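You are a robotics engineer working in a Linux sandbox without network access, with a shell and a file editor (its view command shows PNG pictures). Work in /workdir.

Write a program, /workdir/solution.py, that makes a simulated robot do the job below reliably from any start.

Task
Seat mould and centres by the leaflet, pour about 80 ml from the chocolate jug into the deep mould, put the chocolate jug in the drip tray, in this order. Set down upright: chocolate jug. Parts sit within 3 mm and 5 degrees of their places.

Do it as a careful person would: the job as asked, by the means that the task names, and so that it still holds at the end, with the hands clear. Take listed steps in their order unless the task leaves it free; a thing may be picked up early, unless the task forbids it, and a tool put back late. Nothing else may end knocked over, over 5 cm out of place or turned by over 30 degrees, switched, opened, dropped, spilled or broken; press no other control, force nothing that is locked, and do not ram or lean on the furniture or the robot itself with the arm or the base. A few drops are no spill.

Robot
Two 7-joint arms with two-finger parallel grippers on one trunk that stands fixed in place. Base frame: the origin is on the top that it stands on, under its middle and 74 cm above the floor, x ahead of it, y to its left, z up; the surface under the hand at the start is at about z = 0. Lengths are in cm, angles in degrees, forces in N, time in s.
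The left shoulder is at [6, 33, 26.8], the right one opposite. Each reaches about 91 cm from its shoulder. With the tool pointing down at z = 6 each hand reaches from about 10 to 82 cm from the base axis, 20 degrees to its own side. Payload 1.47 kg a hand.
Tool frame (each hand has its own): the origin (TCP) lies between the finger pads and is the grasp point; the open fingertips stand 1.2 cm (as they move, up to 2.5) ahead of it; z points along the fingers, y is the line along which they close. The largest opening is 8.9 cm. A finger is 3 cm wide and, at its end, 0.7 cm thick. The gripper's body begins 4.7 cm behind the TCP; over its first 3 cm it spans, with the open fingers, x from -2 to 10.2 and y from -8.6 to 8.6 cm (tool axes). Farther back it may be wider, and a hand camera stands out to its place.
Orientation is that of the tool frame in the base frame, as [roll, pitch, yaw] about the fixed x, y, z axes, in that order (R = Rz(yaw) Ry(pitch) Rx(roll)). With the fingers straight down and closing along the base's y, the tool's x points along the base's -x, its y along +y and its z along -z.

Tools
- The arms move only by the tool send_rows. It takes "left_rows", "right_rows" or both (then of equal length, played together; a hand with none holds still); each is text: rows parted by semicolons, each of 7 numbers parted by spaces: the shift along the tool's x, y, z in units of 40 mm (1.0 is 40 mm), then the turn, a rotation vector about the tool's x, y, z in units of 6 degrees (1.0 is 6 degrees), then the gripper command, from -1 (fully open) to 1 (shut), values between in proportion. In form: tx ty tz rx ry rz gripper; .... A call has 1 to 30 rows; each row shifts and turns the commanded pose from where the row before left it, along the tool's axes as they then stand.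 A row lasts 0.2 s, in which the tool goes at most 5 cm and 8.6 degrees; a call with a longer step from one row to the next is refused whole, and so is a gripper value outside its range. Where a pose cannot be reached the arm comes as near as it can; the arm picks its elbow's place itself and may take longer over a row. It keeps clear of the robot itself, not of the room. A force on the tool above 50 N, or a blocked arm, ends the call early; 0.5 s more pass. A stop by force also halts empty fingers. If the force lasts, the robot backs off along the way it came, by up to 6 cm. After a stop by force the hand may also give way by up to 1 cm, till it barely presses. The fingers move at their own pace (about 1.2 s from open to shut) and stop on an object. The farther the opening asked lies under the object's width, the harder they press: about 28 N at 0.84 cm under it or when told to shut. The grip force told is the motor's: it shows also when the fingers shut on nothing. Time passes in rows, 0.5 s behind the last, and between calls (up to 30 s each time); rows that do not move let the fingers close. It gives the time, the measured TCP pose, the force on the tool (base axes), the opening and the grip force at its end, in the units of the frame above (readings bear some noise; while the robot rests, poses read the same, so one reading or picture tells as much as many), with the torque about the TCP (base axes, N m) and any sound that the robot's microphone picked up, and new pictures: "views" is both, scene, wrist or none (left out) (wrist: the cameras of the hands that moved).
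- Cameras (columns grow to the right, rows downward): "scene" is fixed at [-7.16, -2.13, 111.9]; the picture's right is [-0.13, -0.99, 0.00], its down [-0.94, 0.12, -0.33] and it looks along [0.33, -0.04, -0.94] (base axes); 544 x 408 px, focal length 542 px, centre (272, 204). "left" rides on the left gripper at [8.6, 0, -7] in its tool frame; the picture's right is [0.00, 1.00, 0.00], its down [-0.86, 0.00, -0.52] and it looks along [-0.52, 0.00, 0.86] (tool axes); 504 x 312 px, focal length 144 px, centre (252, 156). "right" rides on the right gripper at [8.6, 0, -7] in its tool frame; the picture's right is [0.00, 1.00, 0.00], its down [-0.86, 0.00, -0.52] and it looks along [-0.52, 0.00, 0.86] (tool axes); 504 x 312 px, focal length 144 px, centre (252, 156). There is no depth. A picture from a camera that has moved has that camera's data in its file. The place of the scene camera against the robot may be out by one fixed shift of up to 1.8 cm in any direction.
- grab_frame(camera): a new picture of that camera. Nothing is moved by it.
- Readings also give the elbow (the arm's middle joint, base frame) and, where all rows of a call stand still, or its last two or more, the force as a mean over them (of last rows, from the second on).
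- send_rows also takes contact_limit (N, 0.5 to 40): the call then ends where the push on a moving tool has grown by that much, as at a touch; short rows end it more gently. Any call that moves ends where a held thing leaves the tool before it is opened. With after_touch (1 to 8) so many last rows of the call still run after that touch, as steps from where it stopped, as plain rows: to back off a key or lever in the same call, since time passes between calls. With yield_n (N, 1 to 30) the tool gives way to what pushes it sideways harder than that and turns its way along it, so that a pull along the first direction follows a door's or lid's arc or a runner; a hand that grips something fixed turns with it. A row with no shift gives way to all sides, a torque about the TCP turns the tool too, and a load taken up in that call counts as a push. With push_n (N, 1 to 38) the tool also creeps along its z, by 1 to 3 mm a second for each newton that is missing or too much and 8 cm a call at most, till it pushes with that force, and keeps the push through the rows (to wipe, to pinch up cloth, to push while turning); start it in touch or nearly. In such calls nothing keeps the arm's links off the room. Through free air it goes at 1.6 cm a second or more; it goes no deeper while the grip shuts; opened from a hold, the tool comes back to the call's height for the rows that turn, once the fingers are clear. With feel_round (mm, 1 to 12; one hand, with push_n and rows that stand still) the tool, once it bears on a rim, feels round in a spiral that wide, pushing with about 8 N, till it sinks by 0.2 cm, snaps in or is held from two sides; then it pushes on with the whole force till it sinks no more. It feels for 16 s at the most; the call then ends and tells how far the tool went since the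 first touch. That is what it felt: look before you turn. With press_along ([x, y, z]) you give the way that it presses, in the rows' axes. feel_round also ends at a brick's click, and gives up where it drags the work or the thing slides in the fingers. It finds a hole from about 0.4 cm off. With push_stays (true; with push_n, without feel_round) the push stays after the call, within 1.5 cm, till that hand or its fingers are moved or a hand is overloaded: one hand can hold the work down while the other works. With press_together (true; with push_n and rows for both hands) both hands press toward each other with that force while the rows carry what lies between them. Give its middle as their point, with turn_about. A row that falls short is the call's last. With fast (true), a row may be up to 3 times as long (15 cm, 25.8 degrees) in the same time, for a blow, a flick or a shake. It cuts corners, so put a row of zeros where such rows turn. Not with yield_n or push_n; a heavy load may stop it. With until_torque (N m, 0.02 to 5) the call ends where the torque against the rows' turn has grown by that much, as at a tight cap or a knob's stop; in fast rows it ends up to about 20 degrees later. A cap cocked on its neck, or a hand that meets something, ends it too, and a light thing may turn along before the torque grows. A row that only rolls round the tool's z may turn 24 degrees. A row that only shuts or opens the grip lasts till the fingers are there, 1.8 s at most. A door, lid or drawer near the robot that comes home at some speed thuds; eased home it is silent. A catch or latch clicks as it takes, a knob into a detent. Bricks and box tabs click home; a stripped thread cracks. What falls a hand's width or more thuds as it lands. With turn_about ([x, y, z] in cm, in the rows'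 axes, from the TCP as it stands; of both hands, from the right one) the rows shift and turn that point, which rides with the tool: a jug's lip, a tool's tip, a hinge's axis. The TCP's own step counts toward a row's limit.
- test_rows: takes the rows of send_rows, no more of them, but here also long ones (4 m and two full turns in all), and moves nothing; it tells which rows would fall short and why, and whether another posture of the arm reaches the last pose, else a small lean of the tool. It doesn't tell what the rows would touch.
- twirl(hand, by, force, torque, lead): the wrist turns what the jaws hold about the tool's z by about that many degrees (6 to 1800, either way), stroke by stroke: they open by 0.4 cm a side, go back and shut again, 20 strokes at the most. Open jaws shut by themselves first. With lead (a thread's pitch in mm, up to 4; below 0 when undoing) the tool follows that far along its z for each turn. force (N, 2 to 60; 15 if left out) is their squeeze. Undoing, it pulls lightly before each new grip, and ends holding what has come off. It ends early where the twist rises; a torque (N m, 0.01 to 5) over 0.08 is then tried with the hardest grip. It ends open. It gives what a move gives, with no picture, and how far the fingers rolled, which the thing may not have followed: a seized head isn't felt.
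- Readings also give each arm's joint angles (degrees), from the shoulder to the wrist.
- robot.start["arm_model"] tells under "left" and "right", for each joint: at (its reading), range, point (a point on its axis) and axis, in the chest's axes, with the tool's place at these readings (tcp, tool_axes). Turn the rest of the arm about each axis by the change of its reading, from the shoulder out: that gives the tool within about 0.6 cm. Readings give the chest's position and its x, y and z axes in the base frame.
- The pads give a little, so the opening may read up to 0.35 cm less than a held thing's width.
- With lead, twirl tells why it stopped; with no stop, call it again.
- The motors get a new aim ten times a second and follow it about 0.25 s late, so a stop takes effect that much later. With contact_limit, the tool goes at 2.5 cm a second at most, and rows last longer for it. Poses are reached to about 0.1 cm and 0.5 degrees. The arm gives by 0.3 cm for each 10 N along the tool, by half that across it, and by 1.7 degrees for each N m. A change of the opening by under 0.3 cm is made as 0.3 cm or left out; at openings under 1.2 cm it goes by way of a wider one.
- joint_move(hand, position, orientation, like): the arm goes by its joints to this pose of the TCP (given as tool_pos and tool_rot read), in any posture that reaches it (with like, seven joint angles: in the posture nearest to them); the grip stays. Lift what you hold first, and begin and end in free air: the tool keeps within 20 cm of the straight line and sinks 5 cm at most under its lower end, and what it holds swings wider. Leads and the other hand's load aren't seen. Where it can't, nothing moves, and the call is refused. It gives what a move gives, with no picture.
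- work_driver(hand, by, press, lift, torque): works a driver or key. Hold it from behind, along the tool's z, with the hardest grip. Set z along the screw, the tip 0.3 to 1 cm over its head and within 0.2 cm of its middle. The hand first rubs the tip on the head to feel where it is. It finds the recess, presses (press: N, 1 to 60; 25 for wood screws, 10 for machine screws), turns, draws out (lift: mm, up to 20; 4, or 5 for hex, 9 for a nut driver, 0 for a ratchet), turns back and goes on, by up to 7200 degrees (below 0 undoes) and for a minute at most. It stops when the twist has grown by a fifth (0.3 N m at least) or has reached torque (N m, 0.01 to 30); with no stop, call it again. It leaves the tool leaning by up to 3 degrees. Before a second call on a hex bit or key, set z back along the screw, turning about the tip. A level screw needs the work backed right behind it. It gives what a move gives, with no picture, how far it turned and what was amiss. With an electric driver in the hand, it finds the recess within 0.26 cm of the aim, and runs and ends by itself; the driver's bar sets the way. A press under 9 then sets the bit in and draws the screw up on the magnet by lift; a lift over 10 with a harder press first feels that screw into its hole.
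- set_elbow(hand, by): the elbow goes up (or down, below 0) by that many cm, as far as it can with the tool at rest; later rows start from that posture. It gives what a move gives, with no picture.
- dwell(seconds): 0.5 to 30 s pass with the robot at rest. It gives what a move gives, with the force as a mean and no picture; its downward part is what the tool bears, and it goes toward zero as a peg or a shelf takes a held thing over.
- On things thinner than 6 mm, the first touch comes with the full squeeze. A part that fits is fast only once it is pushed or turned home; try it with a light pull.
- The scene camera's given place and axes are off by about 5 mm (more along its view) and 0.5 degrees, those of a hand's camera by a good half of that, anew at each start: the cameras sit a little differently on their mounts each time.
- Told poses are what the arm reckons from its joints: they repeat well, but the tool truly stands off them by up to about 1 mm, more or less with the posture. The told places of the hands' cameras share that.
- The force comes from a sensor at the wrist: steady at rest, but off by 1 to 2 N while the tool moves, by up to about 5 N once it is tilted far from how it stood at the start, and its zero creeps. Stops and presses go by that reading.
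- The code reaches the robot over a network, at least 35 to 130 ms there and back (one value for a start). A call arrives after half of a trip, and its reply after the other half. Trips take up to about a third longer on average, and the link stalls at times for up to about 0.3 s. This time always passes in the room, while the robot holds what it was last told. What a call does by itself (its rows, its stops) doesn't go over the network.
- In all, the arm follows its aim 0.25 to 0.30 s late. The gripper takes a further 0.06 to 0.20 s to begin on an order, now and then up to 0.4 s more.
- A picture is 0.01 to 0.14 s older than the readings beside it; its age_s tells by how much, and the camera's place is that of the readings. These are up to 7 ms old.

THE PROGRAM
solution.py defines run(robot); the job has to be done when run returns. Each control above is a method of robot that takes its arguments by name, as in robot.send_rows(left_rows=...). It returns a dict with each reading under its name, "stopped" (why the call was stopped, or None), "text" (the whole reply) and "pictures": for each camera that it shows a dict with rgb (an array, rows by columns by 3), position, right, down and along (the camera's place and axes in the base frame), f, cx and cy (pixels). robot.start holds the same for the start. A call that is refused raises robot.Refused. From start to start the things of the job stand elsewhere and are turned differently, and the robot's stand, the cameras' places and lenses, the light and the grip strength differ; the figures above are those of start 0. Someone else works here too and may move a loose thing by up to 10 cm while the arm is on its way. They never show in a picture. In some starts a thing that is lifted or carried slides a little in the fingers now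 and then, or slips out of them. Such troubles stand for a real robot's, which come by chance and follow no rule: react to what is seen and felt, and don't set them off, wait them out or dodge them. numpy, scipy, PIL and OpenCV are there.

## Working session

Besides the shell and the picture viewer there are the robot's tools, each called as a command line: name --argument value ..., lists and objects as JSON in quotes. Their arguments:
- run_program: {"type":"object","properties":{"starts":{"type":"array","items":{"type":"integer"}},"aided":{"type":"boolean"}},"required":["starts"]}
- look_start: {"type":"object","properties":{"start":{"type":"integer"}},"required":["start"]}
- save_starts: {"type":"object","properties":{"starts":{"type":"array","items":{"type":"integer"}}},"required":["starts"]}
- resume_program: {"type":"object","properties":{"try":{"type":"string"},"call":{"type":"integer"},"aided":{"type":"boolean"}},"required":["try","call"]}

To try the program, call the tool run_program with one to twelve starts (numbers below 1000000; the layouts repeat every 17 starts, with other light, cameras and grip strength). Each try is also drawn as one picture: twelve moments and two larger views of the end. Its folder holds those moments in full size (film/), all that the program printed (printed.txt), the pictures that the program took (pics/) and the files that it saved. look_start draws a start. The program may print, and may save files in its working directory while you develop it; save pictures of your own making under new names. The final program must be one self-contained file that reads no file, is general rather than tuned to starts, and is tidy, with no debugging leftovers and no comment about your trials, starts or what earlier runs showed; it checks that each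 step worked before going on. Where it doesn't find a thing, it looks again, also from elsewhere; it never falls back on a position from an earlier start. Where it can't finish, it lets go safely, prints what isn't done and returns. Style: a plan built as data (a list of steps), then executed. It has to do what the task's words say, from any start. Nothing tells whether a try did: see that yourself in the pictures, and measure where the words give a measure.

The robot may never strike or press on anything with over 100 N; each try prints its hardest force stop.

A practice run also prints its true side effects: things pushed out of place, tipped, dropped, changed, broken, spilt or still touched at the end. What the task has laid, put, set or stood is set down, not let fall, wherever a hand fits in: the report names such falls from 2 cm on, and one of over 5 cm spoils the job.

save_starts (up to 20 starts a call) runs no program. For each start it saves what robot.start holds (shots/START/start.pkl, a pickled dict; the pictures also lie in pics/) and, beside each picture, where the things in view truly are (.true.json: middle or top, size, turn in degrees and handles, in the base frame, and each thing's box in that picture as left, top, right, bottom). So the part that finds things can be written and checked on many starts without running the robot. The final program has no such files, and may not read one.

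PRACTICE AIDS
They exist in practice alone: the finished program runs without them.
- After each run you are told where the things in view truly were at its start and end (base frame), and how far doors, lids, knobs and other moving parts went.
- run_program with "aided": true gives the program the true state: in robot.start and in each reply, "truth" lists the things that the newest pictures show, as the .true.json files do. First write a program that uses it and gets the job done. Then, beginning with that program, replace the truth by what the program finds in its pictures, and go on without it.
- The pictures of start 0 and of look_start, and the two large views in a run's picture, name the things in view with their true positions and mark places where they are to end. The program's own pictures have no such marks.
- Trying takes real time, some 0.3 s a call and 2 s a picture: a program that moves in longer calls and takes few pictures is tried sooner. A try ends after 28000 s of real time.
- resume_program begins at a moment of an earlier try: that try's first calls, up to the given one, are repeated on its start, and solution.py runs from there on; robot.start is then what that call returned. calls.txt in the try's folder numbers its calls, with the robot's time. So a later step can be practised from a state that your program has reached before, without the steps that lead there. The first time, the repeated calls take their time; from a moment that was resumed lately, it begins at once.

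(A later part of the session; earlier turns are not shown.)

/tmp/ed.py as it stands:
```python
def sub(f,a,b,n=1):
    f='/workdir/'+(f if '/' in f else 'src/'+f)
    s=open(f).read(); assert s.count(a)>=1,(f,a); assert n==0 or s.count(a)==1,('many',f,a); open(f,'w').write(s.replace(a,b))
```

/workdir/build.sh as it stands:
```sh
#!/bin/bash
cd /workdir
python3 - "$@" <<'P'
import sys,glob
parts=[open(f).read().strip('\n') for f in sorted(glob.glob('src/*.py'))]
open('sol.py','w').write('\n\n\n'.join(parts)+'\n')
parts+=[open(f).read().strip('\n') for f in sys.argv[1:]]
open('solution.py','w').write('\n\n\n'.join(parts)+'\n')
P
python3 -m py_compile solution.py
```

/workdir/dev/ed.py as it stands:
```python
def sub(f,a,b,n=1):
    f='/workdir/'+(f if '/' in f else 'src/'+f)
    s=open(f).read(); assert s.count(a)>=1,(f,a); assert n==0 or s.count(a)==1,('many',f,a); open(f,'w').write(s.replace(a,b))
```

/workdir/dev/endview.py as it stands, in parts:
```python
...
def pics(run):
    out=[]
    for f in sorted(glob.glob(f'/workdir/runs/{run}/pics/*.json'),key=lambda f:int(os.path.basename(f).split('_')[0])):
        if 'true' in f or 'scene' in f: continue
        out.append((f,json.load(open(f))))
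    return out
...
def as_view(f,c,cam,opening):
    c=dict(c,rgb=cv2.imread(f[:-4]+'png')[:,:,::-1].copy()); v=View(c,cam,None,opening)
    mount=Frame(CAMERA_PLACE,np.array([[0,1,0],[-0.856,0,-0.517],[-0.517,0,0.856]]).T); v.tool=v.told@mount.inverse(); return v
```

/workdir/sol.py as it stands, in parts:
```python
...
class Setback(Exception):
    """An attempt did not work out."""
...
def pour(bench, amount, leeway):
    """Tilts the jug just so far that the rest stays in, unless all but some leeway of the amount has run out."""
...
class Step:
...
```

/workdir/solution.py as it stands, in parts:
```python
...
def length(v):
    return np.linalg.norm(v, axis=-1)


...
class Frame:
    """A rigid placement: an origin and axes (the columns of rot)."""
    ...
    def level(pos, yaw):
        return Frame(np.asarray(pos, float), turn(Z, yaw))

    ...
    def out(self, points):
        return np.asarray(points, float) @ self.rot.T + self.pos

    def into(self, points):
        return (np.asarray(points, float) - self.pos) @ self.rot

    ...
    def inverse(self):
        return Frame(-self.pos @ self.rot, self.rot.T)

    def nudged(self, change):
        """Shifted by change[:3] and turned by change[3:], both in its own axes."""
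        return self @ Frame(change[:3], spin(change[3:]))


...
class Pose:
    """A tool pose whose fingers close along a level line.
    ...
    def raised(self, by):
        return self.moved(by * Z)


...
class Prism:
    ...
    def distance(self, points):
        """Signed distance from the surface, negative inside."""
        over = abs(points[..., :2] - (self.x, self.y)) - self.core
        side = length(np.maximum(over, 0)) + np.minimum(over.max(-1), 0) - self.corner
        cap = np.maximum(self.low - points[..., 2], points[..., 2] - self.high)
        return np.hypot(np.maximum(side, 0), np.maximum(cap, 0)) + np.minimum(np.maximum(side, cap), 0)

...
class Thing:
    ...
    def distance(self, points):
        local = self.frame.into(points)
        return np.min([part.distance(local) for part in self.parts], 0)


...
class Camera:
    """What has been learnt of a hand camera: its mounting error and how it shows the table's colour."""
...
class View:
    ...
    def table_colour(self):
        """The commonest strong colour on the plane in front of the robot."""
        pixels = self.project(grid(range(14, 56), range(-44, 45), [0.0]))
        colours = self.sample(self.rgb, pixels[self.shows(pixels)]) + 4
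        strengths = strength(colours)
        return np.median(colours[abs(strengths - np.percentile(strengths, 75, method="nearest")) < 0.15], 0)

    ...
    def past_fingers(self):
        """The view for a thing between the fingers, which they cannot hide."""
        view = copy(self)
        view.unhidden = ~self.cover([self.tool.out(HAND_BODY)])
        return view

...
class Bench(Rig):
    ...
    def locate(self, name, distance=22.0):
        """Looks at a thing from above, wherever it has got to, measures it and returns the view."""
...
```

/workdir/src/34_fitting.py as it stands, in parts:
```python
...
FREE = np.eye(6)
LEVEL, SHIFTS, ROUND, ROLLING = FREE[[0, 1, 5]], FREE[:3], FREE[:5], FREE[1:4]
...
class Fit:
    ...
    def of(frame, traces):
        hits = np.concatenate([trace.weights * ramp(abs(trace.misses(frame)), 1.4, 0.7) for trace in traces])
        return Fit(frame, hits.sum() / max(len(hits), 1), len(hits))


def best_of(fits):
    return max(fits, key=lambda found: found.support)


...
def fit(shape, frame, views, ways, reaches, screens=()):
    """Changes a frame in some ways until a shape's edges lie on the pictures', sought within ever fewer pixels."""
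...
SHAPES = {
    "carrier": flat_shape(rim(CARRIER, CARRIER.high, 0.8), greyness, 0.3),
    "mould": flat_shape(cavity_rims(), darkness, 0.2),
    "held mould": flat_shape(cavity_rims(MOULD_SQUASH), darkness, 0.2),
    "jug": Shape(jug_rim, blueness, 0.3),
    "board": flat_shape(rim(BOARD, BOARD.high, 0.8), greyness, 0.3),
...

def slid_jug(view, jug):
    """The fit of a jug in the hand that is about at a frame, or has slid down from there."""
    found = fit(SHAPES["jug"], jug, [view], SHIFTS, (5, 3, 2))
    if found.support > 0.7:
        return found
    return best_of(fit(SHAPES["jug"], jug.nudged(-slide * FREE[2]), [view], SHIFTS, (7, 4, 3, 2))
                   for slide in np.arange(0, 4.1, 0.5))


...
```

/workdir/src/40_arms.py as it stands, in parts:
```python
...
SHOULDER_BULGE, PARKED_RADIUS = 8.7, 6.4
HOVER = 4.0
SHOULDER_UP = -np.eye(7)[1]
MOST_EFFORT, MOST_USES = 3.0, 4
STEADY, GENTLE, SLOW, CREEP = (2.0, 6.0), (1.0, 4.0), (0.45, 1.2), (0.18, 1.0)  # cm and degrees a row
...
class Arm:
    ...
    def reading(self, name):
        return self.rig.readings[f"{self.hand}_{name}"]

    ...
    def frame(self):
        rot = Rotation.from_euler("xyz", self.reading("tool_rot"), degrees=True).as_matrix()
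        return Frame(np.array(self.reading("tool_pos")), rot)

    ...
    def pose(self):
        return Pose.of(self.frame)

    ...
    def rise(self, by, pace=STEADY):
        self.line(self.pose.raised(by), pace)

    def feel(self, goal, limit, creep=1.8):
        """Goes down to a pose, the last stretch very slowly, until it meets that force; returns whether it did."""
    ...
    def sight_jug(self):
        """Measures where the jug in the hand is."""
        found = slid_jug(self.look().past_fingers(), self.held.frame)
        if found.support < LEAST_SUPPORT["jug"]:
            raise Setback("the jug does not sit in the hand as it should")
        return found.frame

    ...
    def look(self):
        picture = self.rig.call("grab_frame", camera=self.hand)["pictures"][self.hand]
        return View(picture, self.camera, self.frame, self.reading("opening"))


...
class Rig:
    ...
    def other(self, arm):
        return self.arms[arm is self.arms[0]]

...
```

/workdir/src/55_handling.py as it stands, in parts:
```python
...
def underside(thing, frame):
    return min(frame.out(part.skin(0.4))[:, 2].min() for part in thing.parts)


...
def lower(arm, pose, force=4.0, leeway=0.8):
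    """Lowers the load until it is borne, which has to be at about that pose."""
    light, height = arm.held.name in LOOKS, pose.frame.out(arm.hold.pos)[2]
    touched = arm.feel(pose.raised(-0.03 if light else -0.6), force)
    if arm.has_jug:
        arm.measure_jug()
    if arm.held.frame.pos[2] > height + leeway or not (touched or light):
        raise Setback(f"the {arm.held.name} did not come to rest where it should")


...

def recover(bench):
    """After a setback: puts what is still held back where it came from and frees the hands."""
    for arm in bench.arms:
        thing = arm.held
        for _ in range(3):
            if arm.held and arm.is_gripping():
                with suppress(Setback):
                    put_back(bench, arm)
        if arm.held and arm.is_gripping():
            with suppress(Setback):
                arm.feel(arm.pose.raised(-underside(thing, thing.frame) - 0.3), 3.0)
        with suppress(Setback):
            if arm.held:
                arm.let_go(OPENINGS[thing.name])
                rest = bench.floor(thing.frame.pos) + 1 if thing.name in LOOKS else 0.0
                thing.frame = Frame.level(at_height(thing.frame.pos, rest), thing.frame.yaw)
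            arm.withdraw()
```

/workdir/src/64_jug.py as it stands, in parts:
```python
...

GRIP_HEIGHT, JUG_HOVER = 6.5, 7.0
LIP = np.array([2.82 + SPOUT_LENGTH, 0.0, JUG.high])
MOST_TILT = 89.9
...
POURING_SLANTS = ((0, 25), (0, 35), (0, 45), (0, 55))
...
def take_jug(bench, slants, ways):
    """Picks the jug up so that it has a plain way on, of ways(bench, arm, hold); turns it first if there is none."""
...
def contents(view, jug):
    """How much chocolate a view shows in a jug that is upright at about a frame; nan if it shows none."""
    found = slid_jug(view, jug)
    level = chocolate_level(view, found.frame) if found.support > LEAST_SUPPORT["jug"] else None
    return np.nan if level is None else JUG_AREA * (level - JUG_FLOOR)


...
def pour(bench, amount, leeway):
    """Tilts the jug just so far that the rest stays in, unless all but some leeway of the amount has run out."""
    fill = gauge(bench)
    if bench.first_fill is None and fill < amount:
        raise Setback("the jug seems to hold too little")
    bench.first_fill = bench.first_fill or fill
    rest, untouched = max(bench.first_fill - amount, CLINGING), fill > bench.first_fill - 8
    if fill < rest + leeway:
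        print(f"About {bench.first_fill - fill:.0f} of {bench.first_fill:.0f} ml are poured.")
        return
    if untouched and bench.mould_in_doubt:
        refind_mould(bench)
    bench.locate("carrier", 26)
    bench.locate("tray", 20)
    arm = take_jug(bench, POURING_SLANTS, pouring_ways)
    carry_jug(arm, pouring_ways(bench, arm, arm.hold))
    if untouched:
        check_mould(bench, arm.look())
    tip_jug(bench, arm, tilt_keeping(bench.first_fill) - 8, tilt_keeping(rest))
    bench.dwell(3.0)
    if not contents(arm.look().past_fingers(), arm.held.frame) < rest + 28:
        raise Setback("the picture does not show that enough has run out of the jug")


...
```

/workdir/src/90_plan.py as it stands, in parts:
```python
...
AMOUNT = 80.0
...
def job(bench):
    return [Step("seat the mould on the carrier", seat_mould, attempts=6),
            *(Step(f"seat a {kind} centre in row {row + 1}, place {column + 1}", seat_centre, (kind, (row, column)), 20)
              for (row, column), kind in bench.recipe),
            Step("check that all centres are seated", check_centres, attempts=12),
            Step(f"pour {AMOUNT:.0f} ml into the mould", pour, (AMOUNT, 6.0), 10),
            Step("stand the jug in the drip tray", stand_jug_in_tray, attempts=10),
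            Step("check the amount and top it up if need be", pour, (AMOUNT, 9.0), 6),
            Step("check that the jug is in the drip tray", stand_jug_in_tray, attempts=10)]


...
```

View /tmp/m.png

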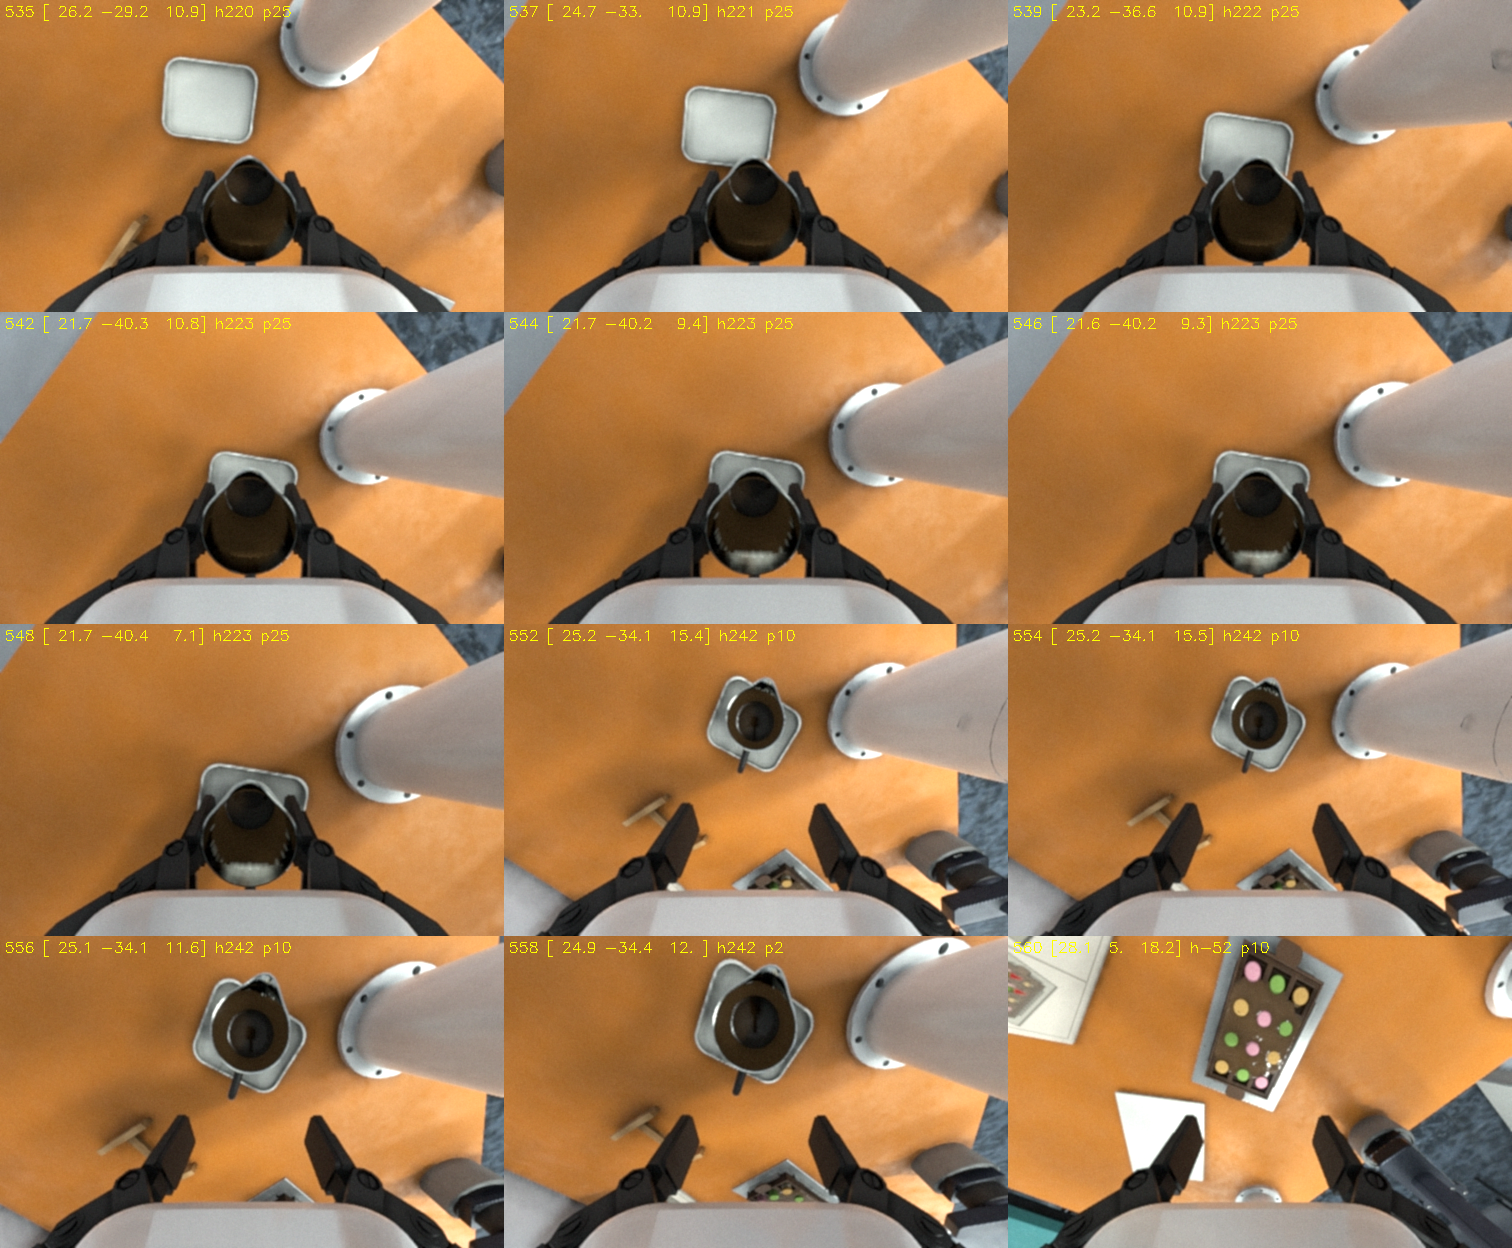

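```bash
cd /workdir && cat > /tmp/e.py <<'EOF'
from ed import sub
sub('34_fitting.py','''def slid_jug(view, jug):
    """The fit of a jug in the hand that is about at a frame, or has slid down from there."""
    found = fit(SHAPES["jug"], jug, [view], SHIFTS, (5, 3, 2))
    if found.support > 0.7:
        return found
    return best_of(fit(SHAPES["jug"], jug.nudged(-slide * FREE[2]), [view], SHIFTS, (7, 4, 3, 2))
                   for slide in np.arange(0, 4.1, 0.5))
''','''def slid_jug(view, jug, most):
    """The fit of a jug that is at a frame or at most so far below it; a rim deeper down is the chocolate's edge."""
    found = fit(SHAPES["jug"], jug, [view], SHIFTS, (5, 3, 2))
    if found.support > 0.7:
        return found
    slid = (fit(SHAPES["jug"], jug.nudged(-slide * FREE[2]), [view], SHIFTS, (7, 4, 3, 2))
            for slide in np.arange(0, most, 0.5))
    return best_of([found, *(other for other in slid if jug.into(other.frame.pos)[2] > -most)])
''')
sub('40_arms.py','''        found = slid_jug(self.look().past_fingers(), self.held.frame)
''','''        found = slid_jug(self.look().past_fingers(), self.held.frame, LAST_HOLD - self.hold.inverse().pos[2])
''')
sub('40_arms.py','''HOVER = 4.0
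''','''HOVER = 4.0
GRIP_HEIGHT, LAST_HOLD = 6.5, 10.7  # of the TCP over the jug's bottom: as gripped, and when the fingertips lose the rim
''')
sub('64_jug.py','''GRIP_HEIGHT, JUG_HOVER = 6.5, 7.0
''','''JUG_HOVER = 7.0
''')
sub('64_jug.py','''    found = slid_jug(view, jug)
''','''    found = slid_jug(view, jug, 1.2)
''')
sub('64_jug.py','''    bench.locate("tray", 20)
    arm = take_jug(bench, POURING_SLANTS, pouring_ways)
''','''    if bench["tray"].distance(bench["jug"].frame.pos) > 0.5:
        bench.locate("tray", 20)
    arm = take_jug(bench, POURING_SLANTS, pouring_ways)
''')
sub('55_handling.py','''def recover(bench):
''','''def touch_down(arm):
    """Goes straight down until the load is borne; with the jug as far as it takes however it hangs."""
    depth = arm.frame.pos[2] - GRIP_HEIGHT + 0.7 if arm.has_jug else underside(arm.held, arm.held.frame)
    arm.feel(arm.pose.raised(-depth - 0.3), 3.0, LAST_HOLD - GRIP_HEIGHT + 1 if arm.has_jug else 1.8)


def recover(bench):
''')
sub('55_handling.py','''                arm.feel(arm.pose.raised(-underside(thing, thing.frame) - 0.3), 3.0)
''','''                touch_down(arm)
''')
sub('90_plan.py','(AMOUNT, 9.0), 6)','(AMOUNT, 13.0), 6)')
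sub('55_handling.py','''    depth = arm.frame.pos[2] - GRIP_HEIGHT + 0.7 if arm.has_jug else underside(arm.held, arm.held.frame)
    arm.feel(arm.pose.raised(-depth - 0.3), 3.0, LAST_HOLD - GRIP_HEIGHT + 1 if arm.has_jug else 1.8)
''','''    if arm.has_jug:
        arm.feel(arm.pose.raised(GRIP_HEIGHT - 1 - arm.frame.pos[2]), 4.0, LAST_HOLD - GRIP_HEIGHT + 1)
    else:
        arm.feel(arm.pose.raised(-underside(arm.held, arm.held.frame) - 0.3), 3.0)
''')
EOF
./py /tmp/e.py && ./build.sh && awk 'length>120' solution.py | wc -l; grep -n "hold\b" solution.py | sed -n 1,12p; sed -n 1384,1408p solution.py
cat > dev/inhand.py <<'EOF'
"""old and new in-hand rim fits over the pictures of unaided runs"""
from endview import *
from multiprocessing import Pool
def old(view,jug):
    found=fit(SHAPES["jug"],jug,[view],SHIFTS,(5,3,2))
    if found.support>0.7: return found
    return best_of(fit(SHAPES["jug"],jug.nudged(-s*FREE[2]),[view],SHIFTS,(7,4,3,2)) for s in np.arange(0,4.1,0.5))
def one(d):
    run=os.path.basename(d); P=pics(run); cams={}; out=[]; hold=None; n=0; most=0; low=1
    for h in('left','right'):
        cams[h]=Camera(); cams[h].table=np.median([as_view(f,c,Camera(),8.89).table_colour() for f,c in [x for x in P if h in os.path.basename(x[0])][:4]],0)
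    for f,c in P[len(P)//2:]:
        name=os.path.basename(f)[:-5]; v=as_view(f,c,cams[name.split('_')[1]],5.57).past_fingers(); p=Pose.of(v.tool)
        if hold is None:
            if 6.3<p.pos[2]<7.2 and p.pitch>-1:
                g=best_of(fit(SHAPES['jug'],Frame.level(p.pos-6.5*Z,p.heading-t),[v],SHIFTS,(5,3,2)) for t in(0,180,30,-30,150,210))
                if g.support>.5 and abs(g.frame.into(p.pos)[2]-6.5)<.7: hold=v.tool.inverse()@g.frame
            continue
        jug=v.tool@hold; a=old(v,jug); b=slid_jug(v,jug,LAST_HOLD-hold.inverse().pos[2])
        if max(a.support,b.support)<.45 or b.support<.3: hold=None; continue
        n+=1
        if length(a.frame.pos-b.frame.pos)>.15: out.append(f'{name}: old {a.support:.2f} h{a.frame.into(p.pos)[2]:.1f} new {b.support:.2f} h{b.frame.into(p.pos)[2]:.1f} z{p.pos[2]:.1f} p{p.pitch:.0f}')
        if b.support>.45:
            most=max(most,b.frame.into(p.pos)[2]); low=min(low,b.support)
            if length(b.frame.pos-jug.pos)>.22: hold=v.tool.inverse()@b.frame
    return f'{run} n{n} highest TCP {most:.1f} least {low:.2f} '+'; '.join(out)
if __name__=='__main__':
    for t in Pool(os.cpu_count()).imap(one,[d for r in sys.argv[1:] for d in sorted(glob.glob(f'/workdir/runs/{r}_start*'))]): print(t,flush=True)
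EOF
nproc; time timeout 400 ./py dev/inhand.py 067 066 065 064 063
```

```text
0
987:        self.held, self.hold, self.origin, self.width = None, None, None, 0.0
1041:            load = self.hold.out(np.concatenate([part.skin(0.8) for part in self.held.parts]))
1043:            inland = self.rig.inland(np.array([frame.out(self.hold.pos) for frame in frames])) - 2
1114:        if self.has_jug and max((frame @ self.hold).tilt for frame in frames) > 20:
1347:        self.held, self.hold = thing, self.frame.inverse() @ thing.frame
1351:        found = slid_jug(self.look().past_fingers(), self.held.frame, LAST_HOLD - self.hold.inverse().pos[2])
1403:                arm.held.frame = arm.frame @ arm.hold
1777:def holding_at(frame, hold):
1778:    """The pose in which a hand with some hold has its load at a frame."""
1779:    return Pose.of(frame @ hold.inverse())
1785:    return pose.raised(max(height - underside(arm.held, pose.frame @ arm.hold), 1.5))
1806:    light, height = arm.held.name in LOOKS, pose.frame.out(arm.hold.pos)[2]
    """The robot, its latest readings and the things round it."""

    def __init__(self, robot):
        self.robot, self.readings = robot, dict(robot.start)
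        self.arms = [Arm(self, "left"), Arm(self, "right")]
        self.active, self.chosen, self.last_choice = None, Counter(), None
        self.table, self.things = None, []
        self.fixtures = [Thing("trunk", ORIGIN, TRUNK)]
        self.fixtures += [Thing("arm base", Frame.level(at_height(arm.model.shoulder, 0), 0), ARM_BASE)
                          for arm in self.arms]

    def call(self, control, **arguments):
        try:
            reply = getattr(self.robot, control)(**arguments)
        except self.robot.Refused as refusal:
            raise Blocked(f"{control} was refused: {refusal}") from None
        self.readings.update(reply)
        for arm in self.arms:
            if arm.held:
                arm.held.frame = arm.frame @ arm.hold
        return reply

    def dwell(self, seconds):
        self.call("dwell", seconds=seconds)

2
067_start271828 n34 highest TCP 7.0 least 0.73 
067_start314159 n38 highest TCP 6.8 least 0.55 
067_start5073 n32 highest TCP 6.3 least 0.50 731_left: old 0.86 h14.3 new 0.62 h6.3 z10.7 p45; 732_left: old 0.83 h14.3 new 0.69 h6.3 z10.7 p45
067_start5074 n58 highest TCP 9.4 least 0.61 
067_start5075 n42 highest TCP 7.2 least 0.71 
067_start5076 n28 highest TCP 7.0 least 0.76 
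067_start5077 n41 highest TCP 6.3 least 0.61 
067_start5078 n55 highest TCP 6.8 least 0.53 
067_start577215 n45 highest TCP 6.6 least 0.71 
067_start918273 n27 highest TCP 6.1 least 0.66 
066_start5062 n42 highest TCP 7.1 least 0.55 
066_start5063 n45 highest TCP 6.7 least 0.66 
066_start5064 n34 highest TCP 6.2 least 0.86 
066_start5065 n51 highest TCP 6.8 least 0.64 
066_start5066 n44 highest TCP 6.2 least 0.65 
066_start5067 n27 highest TCP 7.1 least 0.58 
066_start5068 n50 highest TCP 7.4 least 0.56 
066_start5069 n55 highest TCP 6.6 least 0.69 
066_start5070 n32 highest TCP 7.5 least 0.60 
066_start5071 n36 highest TCP 6.8 least 0.82 
066_start5072 n59 highest TCP 6.8 least 0.68 
066_start999983 n43 highest TCP 6.5 least 0.82 
065_start123456 n47 highest TCP 6.6 least 0.55 
065_start400017 n42 highest TCP 7.2 least 0.62 
065_start5056 n47 highest TCP 6.5 least 0.72 
065_start5058 n43 highest TCP 6.3 least 0.85 
065_start5059 n28 highest TCP 6.2 least 0.70 
065_start5060 n41 highest TCP 7.0 least 0.59 
065_start5061 n49 highest TCP 7.6 least 0.59 
065_start654321 n39 highest TCP 6.7 least 0.57 
065_start812345 n81 highest TCP 6.3 least 0.73 
065_start999983 n43 highest TCP 6.5 least 0.83 
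064_start5045 n40 highest TCP 6.8 least 0.53 
064_start5046 n45 highest TCP 7.3 least 0.72 
064_start5047 n34 highest TCP 6.9 least 0.85 
064_start5048 n71 highest TCP 7.1 least 0.71 
064_start5049 n52 highest TCP 7.1 least 0.56 
064_start5050 n39 highest TCP 6.5 least 0.56 
064_start5051 n78 highest TCP 8.7 least 0.53 
064_start5052 n61 highest TCP 9.6 least 0.70 
064_start5053 n32 highest TCP 6.8 least 0.58 
064_start5054 n36 highest TCP 6.3 least 0.83 
064_start5055 n60 highest TCP 6.5 least 0.66 
064_start5057 n38 highest TCP 7.1 least 0.54 
063_start5033 n27 highest TCP 6.4 least 0.58 
063_start5034 n47 highest TCP 6.4 least 0.54 
063_start5035 n64 highest TCP 7.2 least 0.63 
063_start5036 n32 highest TCP 6.4 least 0.51 
063_start5037 n42 highest TCP 6.6 least 0.82 
063_start5038 n75 highest TCP 7.1 least 0.68 
063_start5039 n49 highest TCP 7.2 least 0.68 
063_start5040 n47 highest TCP 6.8 least 0.55 589_right: old 0.75 h14.6 new 0.68 h6.5 z7.0 p45
063_start5041 n49 highest TCP 7.1 least 0.70 
063_start5042 n30 highest TCP 7.3 least 0.73 
063_start5043 n41 highest TCP 6.6 least 0.56 
063_start5044 n9 highest TCP 5.7 least 0.72 
real	2m49.516s
user	5m25.328s
sys	0m4.181s
```

```bash
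cd /workdir && cat > /tmp/e.py <<'EOF'
from ed import sub
sub('40_arms.py','GRIP_HEIGHT, LAST_HOLD = 6.5, 10.7','GRIP_HEIGHT, LAST_HOLD = 6.5, 10.5')
EOF
./py /tmp/e.py; cat > dev/topup.py <<'EOF'
def forced(bench):
    global put_back
    if getattr(bench, "forced", None):
        put_back = bench.forced
        return
    pour(bench, AMOUNT, -40.0)
    bench.forced = put_back
    arm = next(arm for arm in bench.arms if arm.held)
    print("top-up made; TCP", arm.frame.pos, "hold", arm.hold.inverse().pos)
    arm.rise(3.0, GENTLE)

    def put_back(bench, arm):
        raise Setback("forced")
    raise Setback("forced last resort")


_touch_down = touch_down


def touch_down(arm):
    _touch_down(arm)
    print("touch_down ended at", arm.frame.pos, arm.reading("contact_force"))


def job(bench):
    return [Step("seat the mould", seat_mould, attempts=6), Step("pour", pour, (AMOUNT, 6.0), 10),
            Step("stand", stand_jug_in_tray, attempts=10), Step("forced top-up", forced),
            Step("stand again", stand_jug_in_tray, attempts=10), Step("gauge", pour, (AMOUNT, 30.0))]
EOF
./build.sh dev/topup.py
```

```text
(no output)
```

run_program --starts '[5073,5062]'

```text
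start 5073: the program ran to its end; ended at 515 s after 318 calls; force stops 0; side effects: none; picture: runs/068_start5073/film.png
truly, at the start (base frame, cm): steel carrier middle [32.6, -0.7, 0.7], turned -75.0 degrees; deep mould middle [45.8, -30.9, 3.0], turned -86.0 degrees; marshmallow centre middle [25.7, 35.3, 1.8], turned 129.0 degrees; biscuit centre middle [33.7, 40.7, 1.8], turned -173.0 degrees; marzipan centre middle [55.1, 39.0, 1.0], turned 115.0 degrees; biscuit centre middle [36.6, 31.2, 1.8], turned 86.0 degrees; marzipan centre middle [41.0, 34.2, 1.8], turned 9.0 degrees; marshmallow centre middle [27.4, 29.5, 1.8], turned 47.0 degrees; marshmallow centre middle [30.3, 24.9, 1.8], turned -164.0 degrees; marzipan centre middle [53.8, 27.1, 1.0], turned -1.0 degrees; biscuit centre middle [42.5, 27.0, 1.8], turned 105.0 degrees; marzipan centre middle [51.8, 11.8, 1.0], turned -87.0 degrees; biscuit centre middle [38.9, 22.9, 1.8], turned -60.0 degrees; marshmallow centre middle [30.7, 15.8, 1.0], turned -55.0 degrees; chocolate jug middle [31.2, -23.3, 4.3], turned 82.0 degrees; drip tray top [22.4, -39.6, 0.4], turned -56.0 degrees
truly, at the end (base frame, cm): steel carrier middle [32.6, -0.7, 0.7], turned -75.0 degrees; deep mould middle [32.5, -0.7, 1.5], turned -74.0 degrees; marshmallow centre middle [25.7, 35.3, 1.8], turned 129.0 degrees; biscuit centre middle [33.7, 40.7, 1.8], turned -173.0 degrees; marzipan centre middle [55.1, 39.0, 1.0], turned 115.0 degrees; biscuit centre middle [36.6, 31.2, 1.8], turned 86.0 degrees; marzipan centre middle [41.0, 34.2, 1.8], turned 9.0 degrees; marshmallow centre middle [27.4, 29.5, 1.8], turned 47.0 degrees; marshmallow centre middle [30.3, 24.9, 1.8], turned -164.0 degrees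; marzipan centre middle [53.8, 27.1, 1.0], turned -1.0 degrees; biscuit centre middle [42.5, 27.0, 1.8], turned 105.0 degrees; marzipan centre middle [51.8, 11.8, 1.0], turned -87.0 degrees; biscuit centre middle [38.9, 22.9, 1.8], turned -60.0 degrees; marshmallow centre middle [30.7, 15.8, 1.0], turned -55.0 degrees; chocolate jug middle [23.1, -39.5, 4.7], turned 9.0 degrees; drip tray top [22.4, -39.6, 0.4], turned -56.0 degrees
top-up made; TCP [42.79 10.84 10.66] hold [-0.01233911 -0.07392348  6.5145132 ]
forced top-up: forced last resort
touch_down ended at [42.82 10.8   6.52] [0.4, -0.3, -0.3]
About 78 of 100 ml are poured.
All done.

start 5062: the program ran to its end; ended at 498 s after 308 calls; force stops 0; side effects: none; picture: runs/068_start5062/film.png
truly, at the start (base frame, cm): steel carrier middle [41.1, 8.4, 0.7], turned -88.0 degrees; deep mould middle [49.1, -21.6, 3.0], turned -68.0 degrees; marshmallow centre middle [28.8, 45.9, 1.8], turned -111.0 degrees; biscuit centre middle [33.7, 44.0, 1.8], turned -111.0 degrees; marzipan centre middle [54.0, 43.9, 1.0], turned -159.0 degrees; biscuit centre middle [31.8, 39.1, 1.8], turned -111.0 degrees; marzipan centre middle [39.8, 36.9, 1.8], turned 86.0 degrees; marshmallow centre middle [26.9, 41.0, 1.8], turned -111.0 degrees; marshmallow centre middle [23.4, 35.3, 1.8], turned 117.0 degrees; marzipan centre middle [46.7, 32.4, 1.0], turned 76.0 degrees; biscuit centre middle [34.6, 35.9, 1.8], turned -74.0 degrees; marzipan centre middle [53.6, 13.4, 1.0], turned 24.0 degrees; biscuit centre middle [27.5, 30.4, 1.8], turned 109.0 degrees; marshmallow centre middle [23.1, 31.4, 1.8], turned -111.0 degrees; chocolate jug middle [17.3, -15.8, 4.3], turned -144.0 degrees; drip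 tray top [30.1, -36.5, 0.4], turned -79.0 degrees
truly, at the end (base frame, cm): steel carrier middle [41.1, 8.4, 0.7], turned -88.0 degrees; deep mould middle [41.1, 8.5, 1.5], turned -88.0 degrees; marshmallow centre middle [28.8, 45.9, 1.8], turned -111.0 degrees; biscuit centre middle [33.7, 44.0, 1.8], turned -111.0 degrees; marzipan centre middle [54.0, 43.9, 1.0], turned -159.0 degrees; biscuit centre middle [31.8, 39.1, 1.8], turned -111.0 degrees; marzipan centre middle [39.8, 36.9, 1.8], turned 86.0 degrees; marshmallow centre middle [26.9, 41.0, 1.8], turned -111.0 degrees; marshmallow centre middle [23.4, 35.3, 1.8], turned 117.0 degrees; marzipan centre middle [46.7, 32.4, 1.0], turned 76.0 degrees; biscuit centre middle [34.6, 35.9, 1.8], turned -74.0 degrees; marzipan centre middle [53.6, 13.4, 1.0], turned 24.0 degrees; biscuit centre middle [27.5, 30.4, 1.8], turned 109.0 degrees; marshmallow centre middle [23.1, 31.4, 1.8], turned -111.0 degrees; chocolate jug middle [29.4, -36.5, 4.7], turned 167.0 degrees; drip tray top [30.1, -36.5, 0.4], turned -79.0 degrees
top-up made; TCP [28.25  2.47 10.87] hold [-3.59910142e-02 -2.35742295e-03  6.63846360e+00]
forced top-up: forced last resort
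touch_down ended at [28.22  2.45  6.64] [0.5, -1.0, 0.8]
About 84 of 94 ml are poured.
All done.
```

```bash
cd /workdir && ./build.sh && cp solution.py final_069.py && diff final_066.py solution.py; awk 'length>120' solution.py | wc -l; grep -c forced solution.py; md5sum solution.py
```

```text
913,914c913,914
< def slid_jug(view, jug):
<     """The fit of a jug in the hand that is about at a frame, or has slid down from there."""
---
> def slid_jug(view, jug, most):
>     """The fit of a jug that is at a frame or at most so far below it; a rim deeper down is the chocolate's edge."""
918,919c918,920
<     return best_of(fit(SHAPES["jug"], jug.nudged(-slide * FREE[2]), [view], SHIFTS, (7, 4, 3, 2))
<                    for slide in np.arange(0, 4.1, 0.5))
---
>     slid = (fit(SHAPES["jug"], jug.nudged(-slide * FREE[2]), [view], SHIFTS, (7, 4, 3, 2))
>             for slide in np.arange(0, most, 0.5))
>     return best_of([found, *(other for other in slid if jug.into(other.frame.pos)[2] > -most)])
941a943
> GRIP_HEIGHT, LAST_HOLD = 6.5, 10.5  # of the TCP over the jug's bottom: as gripped, and when the fingertips lose the rim
1349c1351
<         found = slid_jug(self.look().past_fingers(), self.held.frame)
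---
>         found = slid_jug(self.look().past_fingers(), self.held.frame, LAST_HOLD - self.hold.inverse().pos[2])
1852a1855,1862
> def touch_down(arm):
>     """Goes straight down until the load is borne; with the jug as far as it takes however it hangs."""
>     if arm.has_jug:
>         arm.feel(arm.pose.raised(GRIP_HEIGHT - 1 - arm.frame.pos[2]), 4.0, LAST_HOLD - GRIP_HEIGHT + 1)
>     else:
>         arm.feel(arm.pose.raised(-underside(arm.held, arm.held.frame) - 0.3), 3.0)
> 
> 
1863c1873
<                 arm.feel(arm.pose.raised(-underside(thing, thing.frame) - 0.3), 3.0)
---
>                 touch_down(arm)
2150c2160
< GRIP_HEIGHT, JUG_HOVER = 6.5, 7.0
---
> JUG_HOVER = 7.0
2301c2311
<     found = slid_jug(view, jug)
---
>     found = slid_jug(view, jug, 1.2)
2351c2361,2362
<     bench.locate("tray", 20)
---
>     if bench["tray"].distance(bench["jug"].frame.pos) > 0.5:
>         bench.locate("tray", 20)
2414c2425
<             Step("check the amount and top it up if need be", pour, (AMOUNT, 9.0), 6),
---
>             Step("check the amount and top it up if need be", pour, (AMOUNT, 13.0), 6),
0
0
958d3144d5108558578db3dae1180fd7  solution.py
```

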